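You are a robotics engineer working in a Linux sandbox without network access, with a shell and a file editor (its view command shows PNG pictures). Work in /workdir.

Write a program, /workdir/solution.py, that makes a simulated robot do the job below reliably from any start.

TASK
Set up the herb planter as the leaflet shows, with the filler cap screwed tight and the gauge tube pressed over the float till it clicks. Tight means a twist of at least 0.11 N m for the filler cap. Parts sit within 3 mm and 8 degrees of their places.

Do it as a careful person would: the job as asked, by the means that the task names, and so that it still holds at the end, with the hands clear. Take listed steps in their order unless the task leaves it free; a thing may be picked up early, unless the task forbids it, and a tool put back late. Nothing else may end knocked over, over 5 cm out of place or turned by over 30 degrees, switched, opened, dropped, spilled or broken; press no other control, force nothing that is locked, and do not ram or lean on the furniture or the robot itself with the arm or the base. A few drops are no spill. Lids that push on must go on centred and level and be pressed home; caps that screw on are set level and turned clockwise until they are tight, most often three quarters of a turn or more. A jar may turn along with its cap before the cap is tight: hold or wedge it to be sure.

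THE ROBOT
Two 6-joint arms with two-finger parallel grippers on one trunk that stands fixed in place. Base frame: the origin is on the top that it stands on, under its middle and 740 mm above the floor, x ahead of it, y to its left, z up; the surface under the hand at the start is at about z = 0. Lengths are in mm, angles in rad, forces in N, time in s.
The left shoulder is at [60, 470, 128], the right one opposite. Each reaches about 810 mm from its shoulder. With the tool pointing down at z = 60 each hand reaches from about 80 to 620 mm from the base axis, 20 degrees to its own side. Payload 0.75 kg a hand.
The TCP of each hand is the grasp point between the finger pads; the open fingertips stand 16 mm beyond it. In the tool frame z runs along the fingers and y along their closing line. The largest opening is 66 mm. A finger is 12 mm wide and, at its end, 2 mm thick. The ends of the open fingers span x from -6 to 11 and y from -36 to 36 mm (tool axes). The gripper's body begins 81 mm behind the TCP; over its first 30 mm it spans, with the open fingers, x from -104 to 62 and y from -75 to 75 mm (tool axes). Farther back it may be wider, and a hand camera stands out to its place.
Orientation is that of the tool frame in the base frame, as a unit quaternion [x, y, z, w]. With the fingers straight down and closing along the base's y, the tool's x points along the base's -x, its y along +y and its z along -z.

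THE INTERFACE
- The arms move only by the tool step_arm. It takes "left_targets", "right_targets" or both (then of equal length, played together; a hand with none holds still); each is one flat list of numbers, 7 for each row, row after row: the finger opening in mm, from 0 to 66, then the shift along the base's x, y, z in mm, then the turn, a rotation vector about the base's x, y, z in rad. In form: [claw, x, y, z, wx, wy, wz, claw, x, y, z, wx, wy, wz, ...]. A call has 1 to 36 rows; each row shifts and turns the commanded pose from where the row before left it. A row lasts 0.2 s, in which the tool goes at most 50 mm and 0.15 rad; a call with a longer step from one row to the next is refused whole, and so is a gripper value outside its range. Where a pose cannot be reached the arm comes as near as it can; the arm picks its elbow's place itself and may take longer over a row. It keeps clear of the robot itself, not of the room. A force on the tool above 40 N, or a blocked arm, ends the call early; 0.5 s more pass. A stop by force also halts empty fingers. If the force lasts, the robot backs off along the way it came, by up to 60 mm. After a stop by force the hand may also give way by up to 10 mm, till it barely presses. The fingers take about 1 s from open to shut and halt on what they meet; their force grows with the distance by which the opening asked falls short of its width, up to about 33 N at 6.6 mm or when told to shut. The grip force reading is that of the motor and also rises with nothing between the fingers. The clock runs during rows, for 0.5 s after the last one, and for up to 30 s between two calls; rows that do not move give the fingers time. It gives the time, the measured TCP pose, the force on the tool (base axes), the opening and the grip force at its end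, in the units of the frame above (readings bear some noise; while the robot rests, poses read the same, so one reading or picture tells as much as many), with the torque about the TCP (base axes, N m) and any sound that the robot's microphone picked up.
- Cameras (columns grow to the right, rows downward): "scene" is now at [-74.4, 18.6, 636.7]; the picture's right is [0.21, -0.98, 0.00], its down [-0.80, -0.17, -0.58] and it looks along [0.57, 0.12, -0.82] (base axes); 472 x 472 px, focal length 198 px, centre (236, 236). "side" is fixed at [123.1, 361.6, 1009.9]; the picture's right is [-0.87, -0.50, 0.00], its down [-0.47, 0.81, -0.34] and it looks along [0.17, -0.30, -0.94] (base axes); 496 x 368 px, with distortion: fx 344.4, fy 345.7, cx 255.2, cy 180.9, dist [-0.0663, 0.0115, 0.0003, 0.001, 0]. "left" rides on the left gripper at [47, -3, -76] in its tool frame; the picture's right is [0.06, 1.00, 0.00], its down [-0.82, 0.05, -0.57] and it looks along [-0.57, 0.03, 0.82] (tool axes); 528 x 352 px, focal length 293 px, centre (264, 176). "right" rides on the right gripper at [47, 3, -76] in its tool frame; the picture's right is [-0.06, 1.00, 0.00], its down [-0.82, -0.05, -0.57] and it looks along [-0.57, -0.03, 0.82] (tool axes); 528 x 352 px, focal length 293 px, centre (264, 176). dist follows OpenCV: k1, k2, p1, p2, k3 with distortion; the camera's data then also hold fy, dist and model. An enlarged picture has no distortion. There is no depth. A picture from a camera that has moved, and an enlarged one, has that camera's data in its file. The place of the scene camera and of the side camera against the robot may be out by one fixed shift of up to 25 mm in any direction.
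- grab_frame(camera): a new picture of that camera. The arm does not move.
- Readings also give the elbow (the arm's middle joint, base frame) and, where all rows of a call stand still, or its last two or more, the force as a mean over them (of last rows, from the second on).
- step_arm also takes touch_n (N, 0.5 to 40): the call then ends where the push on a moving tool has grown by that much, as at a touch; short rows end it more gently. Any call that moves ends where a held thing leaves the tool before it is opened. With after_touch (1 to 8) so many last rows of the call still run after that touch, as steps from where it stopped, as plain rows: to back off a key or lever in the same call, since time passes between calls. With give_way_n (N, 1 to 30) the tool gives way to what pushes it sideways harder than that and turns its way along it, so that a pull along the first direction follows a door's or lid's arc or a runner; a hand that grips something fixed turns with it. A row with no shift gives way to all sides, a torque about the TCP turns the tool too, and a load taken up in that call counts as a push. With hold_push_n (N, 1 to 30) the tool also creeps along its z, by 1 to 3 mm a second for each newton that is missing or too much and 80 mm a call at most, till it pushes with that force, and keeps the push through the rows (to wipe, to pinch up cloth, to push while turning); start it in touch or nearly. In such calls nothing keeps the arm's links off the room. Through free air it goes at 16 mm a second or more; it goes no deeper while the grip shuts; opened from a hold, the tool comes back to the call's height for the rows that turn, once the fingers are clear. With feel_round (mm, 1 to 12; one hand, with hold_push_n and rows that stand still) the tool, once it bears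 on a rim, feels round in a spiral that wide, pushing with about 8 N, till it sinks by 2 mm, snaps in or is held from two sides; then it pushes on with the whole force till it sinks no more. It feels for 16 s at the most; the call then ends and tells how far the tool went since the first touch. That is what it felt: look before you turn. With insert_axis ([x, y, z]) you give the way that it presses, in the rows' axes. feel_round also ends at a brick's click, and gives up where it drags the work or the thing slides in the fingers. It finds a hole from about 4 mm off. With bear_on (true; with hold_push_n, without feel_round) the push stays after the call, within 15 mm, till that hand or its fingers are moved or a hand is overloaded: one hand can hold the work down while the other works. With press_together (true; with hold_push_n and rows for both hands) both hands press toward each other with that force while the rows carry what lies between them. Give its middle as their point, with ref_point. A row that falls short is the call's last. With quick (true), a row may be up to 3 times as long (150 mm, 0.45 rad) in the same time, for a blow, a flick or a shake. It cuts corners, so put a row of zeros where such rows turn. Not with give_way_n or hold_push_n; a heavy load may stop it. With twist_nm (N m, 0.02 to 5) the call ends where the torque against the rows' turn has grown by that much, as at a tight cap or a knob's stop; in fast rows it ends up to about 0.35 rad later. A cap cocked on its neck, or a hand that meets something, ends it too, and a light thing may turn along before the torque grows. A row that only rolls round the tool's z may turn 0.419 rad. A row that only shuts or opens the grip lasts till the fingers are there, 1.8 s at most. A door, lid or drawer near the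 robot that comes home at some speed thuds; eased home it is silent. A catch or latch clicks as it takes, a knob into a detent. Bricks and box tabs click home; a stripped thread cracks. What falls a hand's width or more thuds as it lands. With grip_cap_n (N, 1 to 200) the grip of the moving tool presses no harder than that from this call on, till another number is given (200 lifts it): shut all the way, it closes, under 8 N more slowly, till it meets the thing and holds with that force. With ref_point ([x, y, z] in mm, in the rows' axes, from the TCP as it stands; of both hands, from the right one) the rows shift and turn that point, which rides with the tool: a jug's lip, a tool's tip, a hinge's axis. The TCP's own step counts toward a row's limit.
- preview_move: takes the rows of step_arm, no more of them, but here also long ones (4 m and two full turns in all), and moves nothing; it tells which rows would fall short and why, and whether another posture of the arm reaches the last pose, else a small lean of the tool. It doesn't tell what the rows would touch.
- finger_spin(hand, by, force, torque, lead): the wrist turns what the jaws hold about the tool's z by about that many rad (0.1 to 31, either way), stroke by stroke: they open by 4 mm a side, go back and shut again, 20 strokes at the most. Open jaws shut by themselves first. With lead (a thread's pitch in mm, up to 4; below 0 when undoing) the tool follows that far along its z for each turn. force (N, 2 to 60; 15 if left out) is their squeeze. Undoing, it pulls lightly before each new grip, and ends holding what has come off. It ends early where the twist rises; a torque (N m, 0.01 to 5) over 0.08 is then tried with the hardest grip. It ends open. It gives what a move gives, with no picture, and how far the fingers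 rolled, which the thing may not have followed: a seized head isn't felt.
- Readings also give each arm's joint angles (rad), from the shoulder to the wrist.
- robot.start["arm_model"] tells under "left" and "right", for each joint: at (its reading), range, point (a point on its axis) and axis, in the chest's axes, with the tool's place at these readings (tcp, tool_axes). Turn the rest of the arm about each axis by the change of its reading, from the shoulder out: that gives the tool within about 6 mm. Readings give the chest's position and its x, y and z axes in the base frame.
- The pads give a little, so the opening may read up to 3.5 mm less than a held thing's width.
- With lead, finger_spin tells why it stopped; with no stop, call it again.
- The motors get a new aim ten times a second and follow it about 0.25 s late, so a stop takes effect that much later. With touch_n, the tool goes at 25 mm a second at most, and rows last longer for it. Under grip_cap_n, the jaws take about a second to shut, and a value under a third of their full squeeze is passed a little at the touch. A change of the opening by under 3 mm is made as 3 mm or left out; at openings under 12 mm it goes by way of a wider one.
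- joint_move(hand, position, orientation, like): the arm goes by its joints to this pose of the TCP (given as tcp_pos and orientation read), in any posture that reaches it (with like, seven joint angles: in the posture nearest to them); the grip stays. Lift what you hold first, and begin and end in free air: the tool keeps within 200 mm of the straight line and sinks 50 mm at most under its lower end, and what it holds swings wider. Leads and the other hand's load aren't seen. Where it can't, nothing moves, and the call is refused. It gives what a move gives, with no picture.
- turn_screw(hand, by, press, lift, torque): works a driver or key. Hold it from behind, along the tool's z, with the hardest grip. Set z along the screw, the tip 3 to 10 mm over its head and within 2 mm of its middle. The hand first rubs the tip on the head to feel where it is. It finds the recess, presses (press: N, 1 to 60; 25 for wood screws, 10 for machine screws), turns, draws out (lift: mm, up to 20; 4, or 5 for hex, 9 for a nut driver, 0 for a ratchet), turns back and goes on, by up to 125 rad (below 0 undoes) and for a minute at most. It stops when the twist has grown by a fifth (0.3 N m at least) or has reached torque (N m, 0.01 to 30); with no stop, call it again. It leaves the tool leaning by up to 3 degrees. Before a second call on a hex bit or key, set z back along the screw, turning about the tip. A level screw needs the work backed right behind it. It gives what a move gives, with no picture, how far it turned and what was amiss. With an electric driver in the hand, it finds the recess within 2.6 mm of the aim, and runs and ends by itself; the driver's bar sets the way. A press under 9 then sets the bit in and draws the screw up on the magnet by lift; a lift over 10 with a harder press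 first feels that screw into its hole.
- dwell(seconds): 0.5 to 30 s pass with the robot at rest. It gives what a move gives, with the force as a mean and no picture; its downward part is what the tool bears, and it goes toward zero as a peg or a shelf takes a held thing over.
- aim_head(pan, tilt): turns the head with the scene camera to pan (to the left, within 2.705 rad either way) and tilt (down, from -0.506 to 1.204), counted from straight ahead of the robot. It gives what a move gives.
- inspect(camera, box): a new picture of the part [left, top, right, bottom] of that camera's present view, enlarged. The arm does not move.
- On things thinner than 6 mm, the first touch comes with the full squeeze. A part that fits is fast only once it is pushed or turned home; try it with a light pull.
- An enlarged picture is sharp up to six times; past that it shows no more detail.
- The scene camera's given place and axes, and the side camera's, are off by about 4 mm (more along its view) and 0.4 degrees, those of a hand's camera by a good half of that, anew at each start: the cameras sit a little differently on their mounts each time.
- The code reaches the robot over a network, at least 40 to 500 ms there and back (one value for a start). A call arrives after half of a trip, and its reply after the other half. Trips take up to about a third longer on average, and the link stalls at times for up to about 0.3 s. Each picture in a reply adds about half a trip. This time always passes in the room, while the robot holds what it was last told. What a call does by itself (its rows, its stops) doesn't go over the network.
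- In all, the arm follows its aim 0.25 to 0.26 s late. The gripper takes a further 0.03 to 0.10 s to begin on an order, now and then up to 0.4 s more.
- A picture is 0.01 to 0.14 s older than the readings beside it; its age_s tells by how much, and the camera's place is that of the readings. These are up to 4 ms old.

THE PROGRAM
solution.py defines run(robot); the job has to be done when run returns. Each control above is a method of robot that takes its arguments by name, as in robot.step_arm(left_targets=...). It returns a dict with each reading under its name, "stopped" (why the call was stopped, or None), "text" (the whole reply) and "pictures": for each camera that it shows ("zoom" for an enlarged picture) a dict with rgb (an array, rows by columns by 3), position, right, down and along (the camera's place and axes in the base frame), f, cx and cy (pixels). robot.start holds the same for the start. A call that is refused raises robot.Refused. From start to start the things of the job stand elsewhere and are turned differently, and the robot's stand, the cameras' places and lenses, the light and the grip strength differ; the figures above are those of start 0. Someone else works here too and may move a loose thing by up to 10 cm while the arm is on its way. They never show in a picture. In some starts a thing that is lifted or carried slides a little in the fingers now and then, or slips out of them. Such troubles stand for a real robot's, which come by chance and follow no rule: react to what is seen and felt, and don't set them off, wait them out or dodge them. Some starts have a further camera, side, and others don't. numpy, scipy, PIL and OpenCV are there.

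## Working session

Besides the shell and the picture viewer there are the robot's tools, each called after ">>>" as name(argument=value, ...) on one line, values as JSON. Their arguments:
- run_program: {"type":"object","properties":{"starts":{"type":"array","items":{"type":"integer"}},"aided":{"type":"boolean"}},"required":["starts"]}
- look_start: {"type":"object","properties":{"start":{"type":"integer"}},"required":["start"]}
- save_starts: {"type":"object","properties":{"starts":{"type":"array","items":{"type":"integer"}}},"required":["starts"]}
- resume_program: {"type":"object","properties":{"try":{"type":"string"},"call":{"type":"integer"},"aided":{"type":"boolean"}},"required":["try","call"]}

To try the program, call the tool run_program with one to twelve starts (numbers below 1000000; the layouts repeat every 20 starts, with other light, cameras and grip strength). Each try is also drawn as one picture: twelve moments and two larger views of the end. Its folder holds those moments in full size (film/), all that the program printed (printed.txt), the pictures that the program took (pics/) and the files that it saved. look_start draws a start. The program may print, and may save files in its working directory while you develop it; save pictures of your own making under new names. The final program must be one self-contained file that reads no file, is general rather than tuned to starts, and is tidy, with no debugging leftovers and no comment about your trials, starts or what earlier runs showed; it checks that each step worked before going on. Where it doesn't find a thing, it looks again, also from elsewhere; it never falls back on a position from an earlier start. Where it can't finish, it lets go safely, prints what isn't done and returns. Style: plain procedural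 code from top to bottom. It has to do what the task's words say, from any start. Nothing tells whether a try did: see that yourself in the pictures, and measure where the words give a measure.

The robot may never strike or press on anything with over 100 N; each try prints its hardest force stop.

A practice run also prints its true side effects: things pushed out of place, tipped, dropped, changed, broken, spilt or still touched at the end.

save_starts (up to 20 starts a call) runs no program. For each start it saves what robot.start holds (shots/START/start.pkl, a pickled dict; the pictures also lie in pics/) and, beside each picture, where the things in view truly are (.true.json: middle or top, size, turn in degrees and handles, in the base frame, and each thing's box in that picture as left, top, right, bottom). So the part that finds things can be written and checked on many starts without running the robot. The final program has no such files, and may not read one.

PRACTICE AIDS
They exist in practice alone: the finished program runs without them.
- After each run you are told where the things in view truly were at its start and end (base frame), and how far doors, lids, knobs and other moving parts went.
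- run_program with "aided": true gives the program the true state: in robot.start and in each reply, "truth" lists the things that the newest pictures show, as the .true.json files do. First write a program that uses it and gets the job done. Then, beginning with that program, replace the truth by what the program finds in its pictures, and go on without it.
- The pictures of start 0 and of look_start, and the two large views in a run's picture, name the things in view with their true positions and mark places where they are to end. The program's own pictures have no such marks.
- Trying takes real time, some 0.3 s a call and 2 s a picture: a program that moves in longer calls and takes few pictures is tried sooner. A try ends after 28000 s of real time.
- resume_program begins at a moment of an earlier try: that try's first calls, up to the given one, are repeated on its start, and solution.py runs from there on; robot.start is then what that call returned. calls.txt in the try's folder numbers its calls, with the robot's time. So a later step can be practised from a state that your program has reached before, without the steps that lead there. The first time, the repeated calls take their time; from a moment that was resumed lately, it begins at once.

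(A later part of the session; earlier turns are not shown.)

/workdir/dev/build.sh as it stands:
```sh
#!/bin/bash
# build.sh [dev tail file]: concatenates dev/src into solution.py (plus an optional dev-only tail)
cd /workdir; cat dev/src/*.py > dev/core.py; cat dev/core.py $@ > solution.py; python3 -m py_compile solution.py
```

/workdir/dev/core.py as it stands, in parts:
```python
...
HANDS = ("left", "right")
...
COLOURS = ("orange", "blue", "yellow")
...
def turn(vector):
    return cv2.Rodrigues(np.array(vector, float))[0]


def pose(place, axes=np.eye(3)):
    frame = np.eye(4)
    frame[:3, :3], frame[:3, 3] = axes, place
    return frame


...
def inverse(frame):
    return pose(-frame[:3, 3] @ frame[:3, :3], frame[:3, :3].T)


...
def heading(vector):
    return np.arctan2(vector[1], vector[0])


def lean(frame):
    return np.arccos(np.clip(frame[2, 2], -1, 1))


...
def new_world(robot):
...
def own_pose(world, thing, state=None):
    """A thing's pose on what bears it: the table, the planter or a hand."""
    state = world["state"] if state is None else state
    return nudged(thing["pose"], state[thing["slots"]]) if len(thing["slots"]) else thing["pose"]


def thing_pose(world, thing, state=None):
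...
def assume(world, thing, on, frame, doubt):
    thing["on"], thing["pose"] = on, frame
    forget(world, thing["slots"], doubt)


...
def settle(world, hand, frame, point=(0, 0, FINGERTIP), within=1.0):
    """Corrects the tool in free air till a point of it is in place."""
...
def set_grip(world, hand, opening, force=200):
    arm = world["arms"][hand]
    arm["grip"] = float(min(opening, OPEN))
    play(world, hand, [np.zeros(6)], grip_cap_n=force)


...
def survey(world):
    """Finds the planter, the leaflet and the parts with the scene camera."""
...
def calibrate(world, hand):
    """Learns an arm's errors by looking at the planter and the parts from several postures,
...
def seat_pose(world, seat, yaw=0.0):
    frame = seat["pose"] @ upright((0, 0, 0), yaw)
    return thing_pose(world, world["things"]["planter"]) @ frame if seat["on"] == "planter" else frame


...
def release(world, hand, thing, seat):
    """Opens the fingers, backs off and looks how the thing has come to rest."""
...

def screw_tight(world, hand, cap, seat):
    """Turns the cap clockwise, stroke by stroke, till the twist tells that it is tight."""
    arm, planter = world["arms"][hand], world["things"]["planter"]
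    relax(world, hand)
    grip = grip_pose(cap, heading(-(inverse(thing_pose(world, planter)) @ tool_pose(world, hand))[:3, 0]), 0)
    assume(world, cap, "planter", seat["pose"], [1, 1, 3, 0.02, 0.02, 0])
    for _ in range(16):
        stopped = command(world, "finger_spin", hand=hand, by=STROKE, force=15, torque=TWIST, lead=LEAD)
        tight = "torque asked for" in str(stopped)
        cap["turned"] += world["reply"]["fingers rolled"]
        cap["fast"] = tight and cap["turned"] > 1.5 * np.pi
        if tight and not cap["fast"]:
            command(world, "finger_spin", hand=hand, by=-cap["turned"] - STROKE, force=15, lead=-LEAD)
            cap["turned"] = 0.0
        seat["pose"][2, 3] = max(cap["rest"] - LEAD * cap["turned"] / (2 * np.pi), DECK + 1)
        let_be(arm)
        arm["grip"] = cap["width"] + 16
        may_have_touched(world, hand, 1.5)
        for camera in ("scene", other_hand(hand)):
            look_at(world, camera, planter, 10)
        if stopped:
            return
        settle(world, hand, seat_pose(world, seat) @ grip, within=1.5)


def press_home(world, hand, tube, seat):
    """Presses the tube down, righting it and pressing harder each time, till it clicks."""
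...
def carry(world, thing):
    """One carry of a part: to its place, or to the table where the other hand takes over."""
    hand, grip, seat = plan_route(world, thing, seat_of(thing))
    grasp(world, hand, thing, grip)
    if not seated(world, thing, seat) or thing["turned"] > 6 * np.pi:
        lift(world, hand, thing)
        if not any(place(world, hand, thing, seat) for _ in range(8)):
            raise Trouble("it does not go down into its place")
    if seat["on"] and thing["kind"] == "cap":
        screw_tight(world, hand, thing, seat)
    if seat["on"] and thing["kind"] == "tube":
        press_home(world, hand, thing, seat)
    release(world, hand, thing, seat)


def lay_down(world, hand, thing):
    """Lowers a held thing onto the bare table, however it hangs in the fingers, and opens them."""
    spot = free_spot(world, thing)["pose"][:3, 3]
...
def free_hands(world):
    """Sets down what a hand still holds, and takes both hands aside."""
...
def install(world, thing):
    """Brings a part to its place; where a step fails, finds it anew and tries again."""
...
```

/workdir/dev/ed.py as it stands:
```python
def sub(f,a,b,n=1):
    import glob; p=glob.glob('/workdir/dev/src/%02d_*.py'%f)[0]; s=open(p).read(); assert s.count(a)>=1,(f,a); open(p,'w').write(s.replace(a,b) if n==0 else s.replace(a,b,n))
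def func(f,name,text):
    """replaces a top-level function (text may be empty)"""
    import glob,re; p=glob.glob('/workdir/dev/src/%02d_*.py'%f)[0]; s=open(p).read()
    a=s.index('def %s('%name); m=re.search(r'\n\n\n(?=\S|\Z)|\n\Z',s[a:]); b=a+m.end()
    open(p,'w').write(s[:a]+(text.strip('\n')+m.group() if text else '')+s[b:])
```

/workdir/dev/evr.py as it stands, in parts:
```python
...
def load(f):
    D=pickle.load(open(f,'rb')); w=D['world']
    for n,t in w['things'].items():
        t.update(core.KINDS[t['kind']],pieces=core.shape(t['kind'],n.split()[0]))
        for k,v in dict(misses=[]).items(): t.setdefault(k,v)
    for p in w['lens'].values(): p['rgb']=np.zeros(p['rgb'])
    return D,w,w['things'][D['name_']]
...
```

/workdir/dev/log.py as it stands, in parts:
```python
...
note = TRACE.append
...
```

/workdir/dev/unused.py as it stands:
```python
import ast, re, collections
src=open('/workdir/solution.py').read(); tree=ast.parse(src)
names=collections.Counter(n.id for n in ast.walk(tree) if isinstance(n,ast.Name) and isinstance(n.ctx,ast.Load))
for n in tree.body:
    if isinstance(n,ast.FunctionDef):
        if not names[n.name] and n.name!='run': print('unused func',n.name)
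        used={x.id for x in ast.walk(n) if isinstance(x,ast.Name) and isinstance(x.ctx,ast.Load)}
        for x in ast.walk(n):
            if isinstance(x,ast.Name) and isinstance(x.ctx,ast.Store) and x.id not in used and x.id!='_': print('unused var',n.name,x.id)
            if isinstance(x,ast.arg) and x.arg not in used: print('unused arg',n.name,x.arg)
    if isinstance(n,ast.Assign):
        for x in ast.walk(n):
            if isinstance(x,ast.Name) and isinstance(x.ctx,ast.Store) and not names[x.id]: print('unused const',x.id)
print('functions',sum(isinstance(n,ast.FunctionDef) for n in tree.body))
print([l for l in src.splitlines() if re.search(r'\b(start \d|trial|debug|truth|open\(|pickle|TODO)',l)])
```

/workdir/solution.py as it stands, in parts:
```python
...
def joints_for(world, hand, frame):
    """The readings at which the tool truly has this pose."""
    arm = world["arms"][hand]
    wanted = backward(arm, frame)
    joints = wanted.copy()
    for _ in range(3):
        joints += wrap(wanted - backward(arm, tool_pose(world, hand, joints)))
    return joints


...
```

View /tmp/m.png

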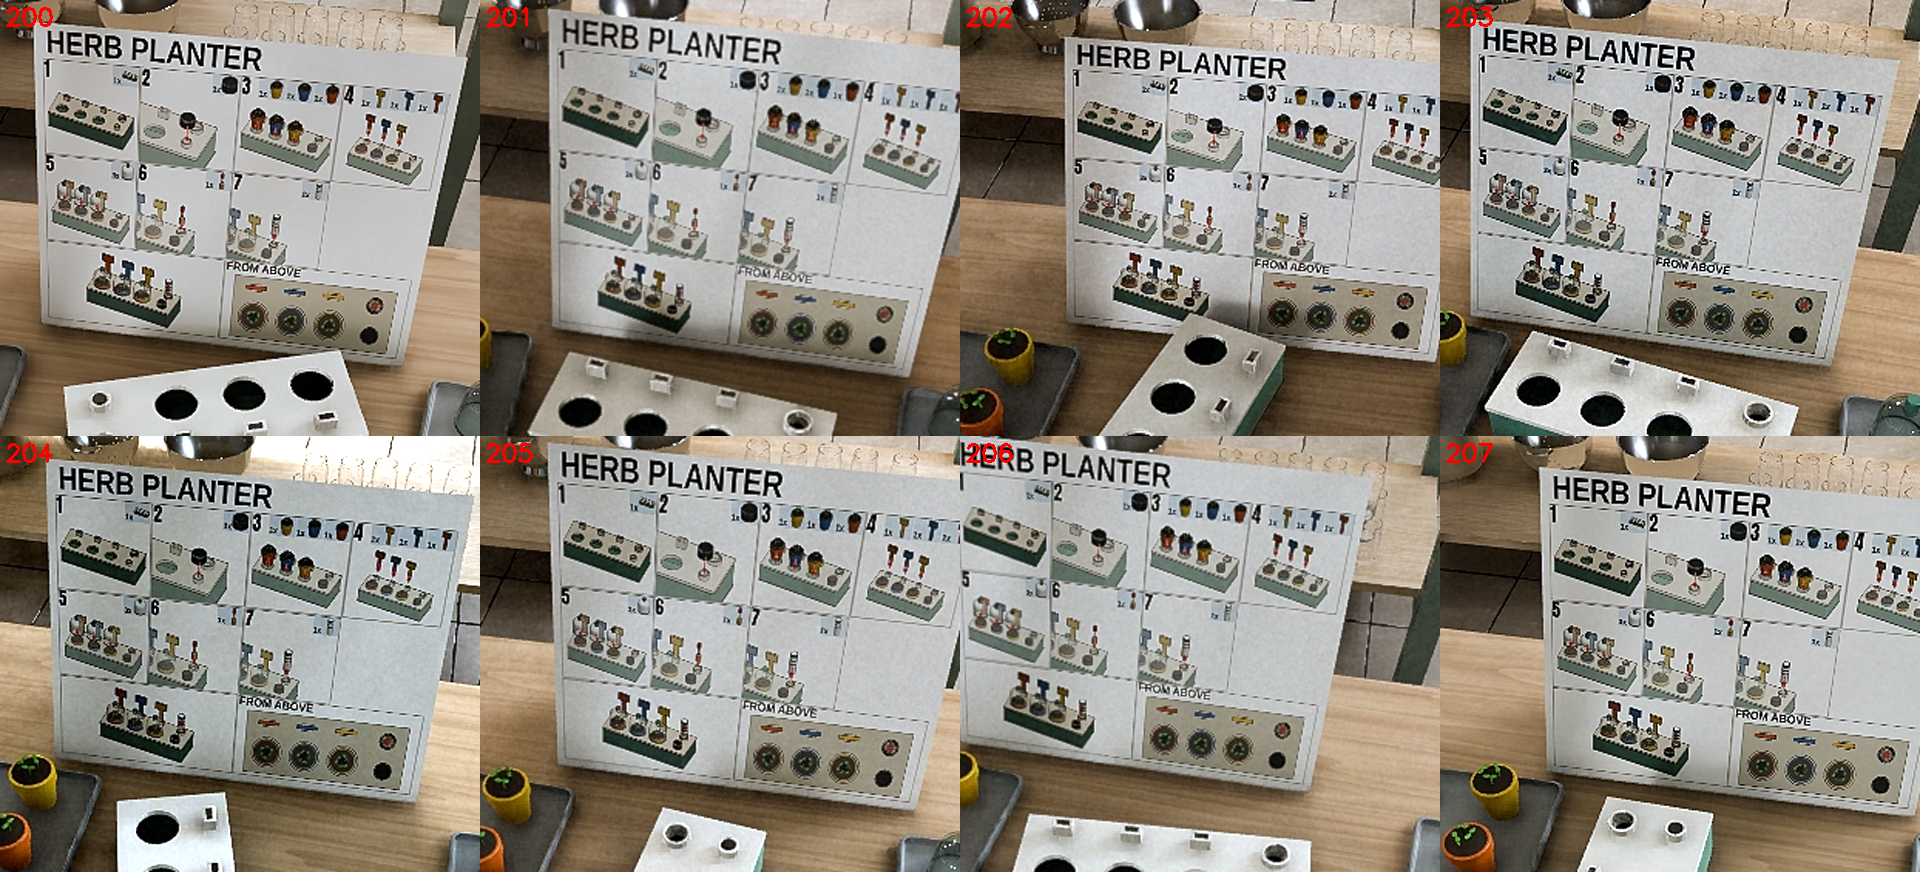

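```bash
cd /workdir && cat > dev/a.py <<'EOF'
import pickle, glob, sys, re, numpy as np, collections
C=collections.Counter()
for d in sorted(sum((glob.glob(a) for a in ['runs/028_*','runs/024_*','runs/023_*','runs/021_*']),[])):
    L=pickle.load(open(d+'/log.pkl','rb'))['log']; tr=open(d+'/trace.txt').read().splitlines()
    for c in ('orange','blue','yellow'):
        rel=[int(l.split()[0]) for l in tr if '## release' in l and c+' marker planter' in l]
        if not rel: continue
        seq=[(i+1,x['tilt']) for i,(n,k,r) in enumerate(L) if i>rel[-1]-4 and 'camera' in k and not isinstance(r,str) for x in r.get('truth') or [] if x['name'].startswith(c) and x['name'].endswith('marker')]
        C[seq[-1][1]]+=1
        ch=[s for j,s in enumerate(seq) if j==0 or s[1]!=seq[j-1][1]]
        est=[(int(l.split()[0]),m) for l in tr if l and int(l.split()[0])>rel[-1] for m in re.findall(r'(?<!NO )'+c+r'M [^|]*? l([\d.]+)',l)]
        if max(s[1] for s in seq if s[0]>rel[-1]+2)>=2: print(d[-12:],c,'rel',rel[-1],ch,'est',[m for i,m in est])
        else: C['est',round(float([m for i,m in est if i<rel[-1]+12][-1]))]+=1
print(C)
EOF
python3 dev/a.py
```

```text
021_start121 yellow rel 361 [(359, 1), (366, 2), (426, 1), (433, 0), (434, 1), (435, 0), (436, 1), (496, 0)] est ['2.1', '2.0', '1.9', '0.7', '0.2', '0.1']
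021_start131 blue rel 332 [(330, 2), (337, 3)] est ['2.7', '2.8', '2.8', '4.4', '2.7', '2.7']
023_start160 blue rel 356 [(354, 1), (361, 2), (390, 0), (391, 1), (392, 0), (397, 1), (432, 0)] est ['2.1', '1.8', '1.8', '0.5', '0.2', '0.1']
023_start163 blue rel 303 [(301, 0), (308, 3)] est ['2.9', '3.0', '3.1', '3.3', '3.2', '3.2']
023_start164 blue rel 327 [(325, 1), (332, 2), (361, 1), (371, 0), (375, 1), (430, 0)] est ['1.4', '1.4', '1.4', '0.6', '0.1', '0.2']
023_start166 yellow rel 338 [(336, 0), (343, 2), (404, 0)] est ['2.5', '2.1', '2.1', '0.2', '0.4', '0.4']
023_start169 yellow rel 346 [(344, 1), (351, 3)] est ['2.8', '2.8', '2.8', '3.9', '2.8', '2.8']
024_start172 blue rel 292 [(290, 0), (297, 4)] est ['3.3', '3.6', '3.5', '4.9', '3.3', '3.5']
024_start177 orange rel 282 [(280, 3), (287, 4)] est ['3.5', '3.5', '3.5', '3.4', '3.6', '3.6']
024_start178 blue rel 304 [(302, 3), (511, 4)] est ['3.3', '3.3', '3.3', '3.4', '3.6', '3.5']
024_start180 orange rel 293 [(291, 1), (298, 2), (327, 1), (328, 0), (329, 1), (330, 0), (331, 1), (336, 0), (337, 1), (338, 0)] est ['2.1', '1.6', '1.7', '0.1', '0.2', '0.1']
024_start181 orange rel 340 [(338, 4)] est ['3.8', '3.6', '3.6', '3.3', '3.5', '3.5']
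028_start202 yellow rel 424 [(422, 0), (429, 2), (492, 0)] est ['1.7', '1.5', '1.6', '0.5', '0.1', '0.1']
028_start203 orange rel 335 [(333, 0), (334, 1), (340, 2), (400, 0)] est ['1.2', '1.9', '1.6', '0.3', '0.2', '0.2']
028_start204 orange rel 322 [(320, 0), (327, 2), (389, 1), (398, 0)] est ['1.7', '1.8', '2.0', '0.1', '0.2', '0.2']
028_start204 blue rel 402 [(400, 4), (407, 3)] est ['3.6', '3.5', '3.3', '3.5', '3.2', '3.0']
028_start206 yellow rel 432 [(430, 3)] est ['2.7', '3.1', '2.8', '3.4', '3.2', '3.0']
Counter({0: 114, ('est', 0): 92, ('est', 1): 14, 3: 5, 4: 4})
```

```bash
cd /workdir && cat > dev/a.py <<'EOF'
import sys; sys.path.insert(0,'/workdir/dev')
from ed import *
sub(8, '''def screw_tight(''', '''def straighten(world, hand, marker, seat, grip):
    """Rights a marker that leans in its slot, by shutting the fingers gently where it ought to stand."""
    yaw = np.pi * np.round(heading(own_pose(world, marker)[:3, 0]) / np.pi)
    set_grip(world, hand, marker["gripped"] + 22)
    settle(world, hand, seat_pose(world, seat, yaw) @ grip, within=1.3)
    set_grip(world, hand, 0, 6)
    assume(world, marker, hand, inverse(grip), np.zeros(6))
    release(world, hand, marker, seat)


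def screw_tight(''')
sub(8, '''        press_home(world, hand, thing, seat)
    release(world, hand, thing, seat)
''', '''        press_home(world, hand, thing, seat)
    release(world, hand, thing, seat)
    for _ in range(2):
        if seat["on"] and thing["kind"] == "marker" and lean(thing_pose(world, thing)) > 0.04:
            straighten(world, hand, thing, seat, grip)
''')
EOF
python3 dev/a.py; cat > dev/t10.py <<'EOF'

# ---- dev only: markers only; each is made to lean and then straightened
def job(robot):
    say = print; globals()["print"] = lambda *a: note("\n%d >> %s" % (len(robot.log), " ".join(map(str, a))))
    world = new_world(robot); survey(world)
    for hand in HANDS: calibrate(world, hand)
    oroute, last, out = plan_route, [], []
    def route(*a): last[:] = oroute(*a); return tuple(last)
    globals()["plan_route"] = route
    for colour in COLOURS:
        m = world["things"][colour + " marker"]; install(world, m); hand, grip, seat = last
        def tilt(): return "%d/%.1f" % ([x["tilt"] for x in robot.truth if x["name"].startswith(colour) and x["name"].endswith("marker")][0], np.degrees(lean(thing_pose(world, m))))
        out.append("[" + tilt())
        for side in (-1, 1):
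            straighten(world, hand, m, seat, pose((0, 0, 0), turn([0.075 * side, 0, 0])) @ grip); a = tilt()
            straighten(world, hand, m, seat, grip); out.append(a + ">" + tilt())
    say(*out); free_hands(world)
EOF
dev/build.sh dev/log.py dev/t10.py
```

```text
(no output)
```

>>> run_program(starts=[208,209,213,215,219,220], aided=true)

```text
start 208: the program ran to its end; ended at 427 s after 299 calls; force stops 0; side effects: none; picture: runs/029_start208/film.png
truly, at the start (base frame, mm): herb planter middle [312.0, 92.0, 35.0], turned -83.0 degrees; orange basil pot middle [322.0, 329.0, 35.0], turned -87.0 degrees; orange basil marker middle [232.0, 420.0, 45.0], turned -87.0 degrees; small cloche middle [412.0, -182.0, 37.0], turned -89.0 degrees; blue parsley pot middle [237.0, 325.0, 35.0], turned -87.0 degrees; blue parsley marker middle [402.0, 428.0, 45.0], turned -87.0 degrees; small cloche middle [327.0, -183.0, 37.0], turned -89.0 degrees; yellow chives pot middle [407.0, 333.0, 35.0], turned -87.0 degrees; yellow chives marker middle [317.0, 424.0, 45.0], turned -87.0 degrees; small cloche middle [242.0, -184.0, 37.0], turned -89.0 degrees; red-tipped float middle [329.0, -278.0, 35.0], turned -89.0 degrees; gauge tube middle [414.0, -277.0, 38.0], turned -89.0 degrees; filler cap middle [244.0, -279.0, 13.0], turned -89.0 degrees; grey parts tray middle [328.0, -223.0, 8.0], turned -89.0 degrees; grey parts tray middle [320.0, 369.0, 10.0], turned -87.0 degrees
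truly, at the end (base frame, mm): herb planter middle [312.0, 92.0, 35.0], turned -83.0 degrees; orange basil pot middle [319.0, 329.0, 35.0], turned -87.0 degrees; orange basil marker middle [335.0, 201.0, 96.0], turned -83.0 degrees; small cloche middle [412.0, -182.0, 37.0], turned -89.0 degrees; blue parsley pot middle [234.0, 325.0, 35.0], turned -87.0 degrees; blue parsley marker middle [344.0, 132.0, 96.0], turned -82.0 degrees; small cloche middle [327.0, -183.0, 37.0], turned -89.0 degrees; yellow chives pot middle [404.0, 334.0, 35.0], turned -87.0 degrees; yellow chives marker middle [354.0, 63.0, 96.0], turned -82.0 degrees; small cloche middle [242.0, -184.0, 37.0], turned -89.0 degrees; red-tipped float middle [329.0, -278.0, 35.0], turned -89.0 degrees; gauge tube middle [414.0, -277.0, 38.0], turned -89.0 degrees; filler cap middle [244.0, -279.0, 13.0], turned -89.0 degrees; grey parts tray middle [328.0, -223.0, 8.0], turned -89.0 degrees; grey parts tray middle [317.0, 369.0, 10.0], turned -87.0 degrees
[0/0.3 4/3.7>0/0.4 4/3.3>0/0.2 [0/0.2 4/3.7>0/0.3 4/3.5>0/0.3 [2/2.2 4/3.6>0/0.2 4/3.5>2/1.7

start 209: the program ran to its end; ended at 437 s after 314 calls; force stops 0; side effects: none; picture: runs/029_start209/film.png
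truly, at the start (base frame, mm): herb planter middle [381.0, 84.0, 35.0], turned -92.0 degrees; orange basil pot middle [364.0, 366.0, 35.0], turned -92.0 degrees; orange basil marker middle [282.0, 464.0, 45.0], turned -92.0 degrees; small cloche middle [449.0, -160.0, 37.0], turned -92.0 degrees; blue parsley pot middle [279.0, 369.0, 35.0], turned -92.0 degrees; blue parsley marker middle [452.0, 459.0, 45.0], turned -92.0 degrees; small cloche middle [364.0, -158.0, 37.0], turned -92.0 degrees; yellow chives pot middle [449.0, 364.0, 35.0], turned -92.0 degrees; yellow chives marker middle [367.0, 461.0, 45.0], turned -92.0 degrees; small cloche middle [279.0, -156.0, 37.0], turned -92.0 degrees; red-tipped float middle [361.0, -253.0, 35.0], turned -92.0 degrees; gauge tube middle [446.0, -255.0, 38.0], turned -92.0 degrees; filler cap middle [277.0, -251.0, 13.0], turned -92.0 degrees; grey parts tray middle [363.0, -198.0, 8.0], turned -92.0 degrees; planter leaflet middle [635.0, 19.0, 133.0], turned -89.0 degrees; grey parts tray middle [366.0, 406.0, 10.0], turned -92.0 degrees
truly, at the end (base frame, mm): herb planter middle [381.0, 84.0, 35.0], turned -92.0 degrees; orange basil pot middle [364.0, 367.0, 35.0], turned -92.0 degrees; orange basil marker middle [421.0, 187.0, 96.0], turned -92.0 degrees; small cloche middle [449.0, -160.0, 37.0], turned -92.0 degrees; blue parsley pot middle [279.0, 369.0, 35.0], turned -92.0 degrees; blue parsley marker middle [421.0, 117.0, 96.0], turned -92.0 degrees; small cloche middle [364.0, -158.0, 37.0], turned -92.0 degrees; yellow chives pot middle [449.0, 364.0, 35.0], turned -92.0 degrees; yellow chives marker middle [416.0, 47.0, 96.0], turned -92.0 degrees; small cloche middle [279.0, -156.0, 37.0], turned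 -92.0 degrees; red-tipped float middle [361.0, -253.0, 35.0], turned -92.0 degrees; gauge tube middle [446.0, -255.0, 38.0], turned -92.0 degrees; filler cap middle [277.0, -251.0, 13.0], turned -92.0 degrees; grey parts tray middle [365.0, 407.0, 10.0], turned -92.0 degrees; grey parts tray middle [363.0, -198.0, 8.0], turned -92.0 degrees
[0/0.2 4/3.8>1/0.4 4/3.5>2/1.6 [0/0.5 4/3.5>0/0.2 4/3.3>0/0.1 [0/0.1 4/3.5>0/0.3 4/3.5>1/1.0

start 213: the program ran to its end; ended at 624 s after 389 calls; force stops 0; side effects: none; picture: runs/029_start213/film.png
truly, at the start (base frame, mm): herb planter middle [345.0, 120.0, 35.0], turned 10.0 degrees; orange basil pot middle [370.0, 335.0, 35.0], turned -92.0 degrees; orange basil marker middle [287.0, 432.0, 45.0], turned -92.0 degrees; small cloche middle [450.0, -217.0, 37.0], turned -84.0 degrees; blue parsley pot middle [285.0, 337.0, 35.0], turned -92.0 degrees; blue parsley marker middle [457.0, 428.0, 45.0], turned -92.0 degrees; small cloche middle [366.0, -225.0, 37.0], turned -84.0 degrees; yellow chives pot middle [455.0, 333.0, 35.0], turned -92.0 degrees; yellow chives marker middle [372.0, 430.0, 45.0], turned -92.0 degrees; small cloche middle [281.0, -234.0, 37.0], turned -84.0 degrees; red-tipped float middle [375.0, -320.0, 35.0], turned -84.0 degrees; gauge tube middle [460.0, -311.0, 38.0], turned -84.0 degrees; filler cap middle [291.0, -328.0, 13.0], turned -84.0 degrees; grey parts tray middle [370.0, -265.0, 8.0], turned -84.0 degrees; planter leaflet middle [624.0, 89.0, 133.0], turned -90.0 degrees; grey parts tray middle [371.0, 375.0, 10.0], turned -92.0 degrees
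truly, at the end (base frame, mm): herb planter middle [345.0, 119.0, 35.0], turned 10.0 degrees; orange basil pot middle [369.0, 335.0, 35.0], turned -91.0 degrees; orange basil marker middle [234.0, 137.0, 96.0], turned 10.0 degrees; small cloche middle [450.0, -217.0, 37.0], turned -84.0 degrees; blue parsley pot middle [284.0, 338.0, 35.0], turned -91.0 degrees; blue parsley marker middle [304.0, 149.0, 96.0], turned 10.0 degrees; small cloche middle [366.0, -225.0, 37.0], turned -84.0 degrees; yellow chives pot middle [454.0, 333.0, 35.0], turned -91.0 degrees; yellow chives marker middle [372.0, 164.0, 96.0], turned 10.0 degrees; small cloche middle [281.0, -234.0, 37.0], turned -84.0 degrees; red-tipped float middle [375.0, -320.0, 35.0], turned -84.0 degrees; gauge tube middle [460.0, -311.0, 38.0], turned -84.0 degrees; filler cap middle [291.0, -328.0, 13.0], turned -84.0 degrees; grey parts tray middle [370.0, -265.0, 8.0], turned -84.0 degrees; grey parts tray middle [370.0, 375.0, 10.0], turned -91.0 degrees
[0/0.3 4/3.5>0/0.1 4/3.7>1/0.3 [0/0.1 4/3.6>0/0.2 4/3.6>0/0.4 [0/0.1 4/3.6>0/0.4 4/3.6>3/2.6

start 215: the program ran to its end; ended at 468 s after 292 calls; force stops 0; side effects: none; picture: runs/029_start215/film.png
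truly, at the start (base frame, mm): herb planter middle [349.0, 167.0, 35.0], turned 180.0 degrees; orange basil pot middle [373.0, 362.0, 35.0], turned -87.0 degrees; orange basil marker middle [283.0, 452.0, 45.0], turned -87.0 degrees; small cloche middle [447.0, -160.0, 37.0], turned -88.0 degrees; blue parsley pot middle [288.0, 357.0, 35.0], turned -87.0 degrees; blue parsley marker middle [453.0, 460.0, 45.0], turned -87.0 degrees; small cloche middle [363.0, -163.0, 37.0], turned -88.0 degrees; yellow chives pot middle [458.0, 366.0, 35.0], turned -87.0 degrees; yellow chives marker middle [368.0, 456.0, 45.0], turned -87.0 degrees; small cloche middle [278.0, -166.0, 37.0], turned -88.0 degrees; red-tipped float middle [366.0, -258.0, 35.0], turned -88.0 degrees; gauge tube middle [451.0, -255.0, 38.0], turned -88.0 degrees; filler cap middle [281.0, -261.0, 13.0], turned -88.0 degrees; grey parts tray middle [364.0, -203.0, 8.0], turned -88.0 degrees; grey parts tray middle [371.0, 401.0, 10.0], turned -87.0 degrees; planter leaflet middle [625.0, 71.0, 133.0], turned -92.0 degrees
truly, at the end (base frame, mm): herb planter middle [349.0, 167.0, 35.0], turned 180.0 degrees; orange basil pot middle [372.0, 361.0, 35.0], turned -87.0 degrees; orange basil marker middle [454.0, 130.0, 96.0], turned 0.0 degrees; small cloche middle [447.0, -160.0, 37.0], turned -88.0 degrees; blue parsley pot middle [287.0, 357.0, 35.0], turned -87.0 degrees; blue parsley marker middle [383.0, 128.0, 96.0], turned 0.0 degrees; small cloche middle [363.0, -163.0, 37.0], turned -88.0 degrees; yellow chives pot middle [457.0, 365.0, 35.0], turned -87.0 degrees; yellow chives marker middle [314.0, 130.0, 96.0], turned 0.0 degrees; small cloche middle [278.0, -166.0, 37.0], turned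 -88.0 degrees; red-tipped float middle [366.0, -258.0, 35.0], turned -88.0 degrees; gauge tube middle [451.0, -255.0, 38.0], turned -88.0 degrees; filler cap middle [281.0, -261.0, 13.0], turned -88.0 degrees; grey parts tray middle [364.0, -203.0, 8.0], turned -88.0 degrees; grey parts tray middle [370.0, 401.0, 10.0], turned -87.0 degrees; planter leaflet middle [625.0, 71.0, 133.0], turned -92.0 degrees
[0/0.1 4/3.7>1/0.8 4/3.5>0/0.2 [0/0.3 4/3.8>3/2.7 4/3.4>4/3.7 [0/0.3 4/4.0>2/1.7 4/3.3>0/0.3

start 219: the program ran to its end; ended at 460 s after 311 calls; force stops 0; side effects: none; picture: runs/029_start219/film.png
truly, at the start (base frame, mm): herb planter middle [426.0, 94.0, 35.0], turned 80.0 degrees; orange basil pot middle [363.0, 372.0, 35.0], turned -95.0 degrees; orange basil marker middle [286.0, 473.0, 45.0], turned -95.0 degrees; small cloche middle [451.0, -156.0, 37.0], turned -91.0 degrees; blue parsley pot middle [278.0, 379.0, 35.0], turned -95.0 degrees; blue parsley marker middle [455.0, 459.0, 45.0], turned -95.0 degrees; small cloche middle [366.0, -154.0, 37.0], turned -91.0 degrees; yellow chives pot middle [447.0, 364.0, 35.0], turned -95.0 degrees; yellow chives marker middle [371.0, 466.0, 45.0], turned -95.0 degrees; small cloche middle [281.0, -153.0, 37.0], turned -91.0 degrees; red-tipped float middle [365.0, -249.0, 35.0], turned -91.0 degrees; gauge tube middle [450.0, -251.0, 38.0], turned -91.0 degrees; filler cap middle [280.0, -248.0, 13.0], turned -91.0 degrees; grey parts tray middle [366.0, -194.0, 8.0], turned -91.0 degrees; grey parts tray middle [366.0, 411.0, 10.0], turned -95.0 degrees; planter leaflet middle [627.0, 96.0, 133.0], turned -90.0 degrees
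truly, at the end (base frame, mm): herb planter middle [425.0, 95.0, 35.0], turned 80.0 degrees; orange basil pot middle [363.0, 372.0, 35.0], turned -95.0 degrees; orange basil marker middle [369.0, -2.0, 96.0], turned 80.0 degrees; small cloche middle [451.0, -156.0, 37.0], turned -91.0 degrees; blue parsley pot middle [278.0, 379.0, 35.0], turned -95.0 degrees; blue parsley marker middle [382.0, 66.0, 96.0], turned -100.0 degrees; small cloche middle [366.0, -154.0, 37.0], turned -91.0 degrees; yellow chives pot middle [447.0, 365.0, 35.0], turned -95.0 degrees; yellow chives marker middle [396.0, 135.0, 96.0], turned 80.0 degrees; small cloche middle [281.0, -153.0, 37.0], turned -91.0 degrees; red-tipped float middle [365.0, -249.0, 35.0], turned -91.0 degrees; gauge tube middle [450.0, -251.0, 38.0], turned -91.0 degrees; filler cap middle [280.0, -248.0, 13.0], turned -91.0 degrees; grey parts tray middle [366.0, 411.0, 10.0], turned -95.0 degrees; grey parts tray middle [366.0, -194.0, 8.0], turned -91.0 degrees
[0/0.4 4/3.6>0/0.2 4/3.4>1/0.8 [0/0.2 4/3.4>0/0.3 4/3.9>1/1.0 [0/0.4 4/3.7>0/0.2 4/3.3>2/1.6

start 220: the program ran to its end; ended at 489 s after 350 calls; force stops 0; side effects: none; picture: runs/029_start220/film.png
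truly, at the start (base frame, mm): herb planter middle [397.0, 97.0, 35.0], turned 109.0 degrees; orange basil pot middle [358.0, 384.0, 35.0], turned -90.0 degrees; orange basil marker middle [272.0, 478.0, 45.0], turned -90.0 degrees; small cloche middle [464.0, -181.0, 37.0], turned -98.0 degrees; blue parsley pot middle [273.0, 383.0, 35.0], turned -90.0 degrees; blue parsley marker middle [442.0, 480.0, 45.0], turned -90.0 degrees; small cloche middle [380.0, -169.0, 37.0], turned -98.0 degrees; yellow chives pot middle [443.0, 385.0, 35.0], turned -90.0 degrees; yellow chives marker middle [357.0, 479.0, 45.0], turned -90.0 degrees; small cloche middle [296.0, -157.0, 37.0], turned -98.0 degrees; red-tipped float middle [366.0, -263.0, 35.0], turned -98.0 degrees; gauge tube middle [450.0, -275.0, 38.0], turned -98.0 degrees; filler cap middle [282.0, -251.0, 13.0], turned -98.0 degrees; planter leaflet middle [629.0, 114.0, 133.0], turned -90.0 degrees; grey parts tray middle [374.0, -209.0, 8.0], turned -98.0 degrees; grey parts tray middle [358.0, 424.0, 10.0], turned -90.0 degrees
truly, at the end (base frame, mm): herb planter middle [397.0, 97.0, 35.0], turned 109.0 degrees; orange basil pot middle [357.0, 384.0, 35.0], turned -89.0 degrees; orange basil marker middle [396.0, -14.0, 96.0], turned 111.0 degrees; small cloche middle [464.0, -181.0, 37.0], turned -98.0 degrees; blue parsley pot middle [272.0, 383.0, 35.0], turned -89.0 degrees; blue parsley marker middle [373.0, 52.0, 96.0], turned -71.0 degrees; small cloche middle [380.0, -169.0, 37.0], turned -98.0 degrees; yellow chives pot middle [442.0, 385.0, 35.0], turned -89.0 degrees; yellow chives marker middle [350.0, 117.0, 96.0], turned 109.0 degrees; small cloche middle [296.0, -157.0, 37.0],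 turned -98.0 degrees; red-tipped float middle [366.0, -263.0, 35.0], turned -98.0 degrees; gauge tube middle [450.0, -275.0, 38.0], turned -98.0 degrees; filler cap middle [282.0, -251.0, 13.0], turned -98.0 degrees; grey parts tray middle [356.0, 424.0, 10.0], turned -89.0 degrees; grey parts tray middle [374.0, -209.0, 8.0], turned -98.0 degrees
[0/0.2 4/3.5>0/0.4 4/3.6>0/0.2 [0/0.5 4/3.6>0/0.6 4/3.7>0/0.3 [0/0.8 4/3.1>0/0.4 4/4.0>0/0.5
```

```bash
cd /workdir && cat > dev/a.py <<'EOF'
import sys; sys.path.insert(0,'/workdir/dev')
from ed import *
sub(8, '''    for _ in range(2):
        if seat["on"] and thing["kind"] == "marker"''', '''    for _ in range(3):
        if seat["on"] and thing["kind"] == "marker"''')
EOF
python3 dev/a.py && dev/build.sh && python3 dev/unused.py && awk 'length>120' solution.py | wc -l && tail -c 300 solution.py | cat -A | tail -6; for f in dev/src/08*; do python3 - <<EOF
p="$f"; s=open(p).read(); open(p,'w').write(s.rstrip('\n')+'\n')
EOF
done; dev/build.sh; tail -3 solution.py; cp -r dev/src dev/src_v23; cp solution.py dev/solution_v23.py
```

```text
functions 122
[]
0
        print(trouble)$
    print("Not done:", ", ".join(part["name"] for part in to_do))$
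    try:$
        free_hands(world)$
    except Trouble as trouble:$
        print("The hands are not clear:", trouble)$
        free_hands(world)
    except Trouble as trouble:
        print("The hands are not clear:", trouble)
```

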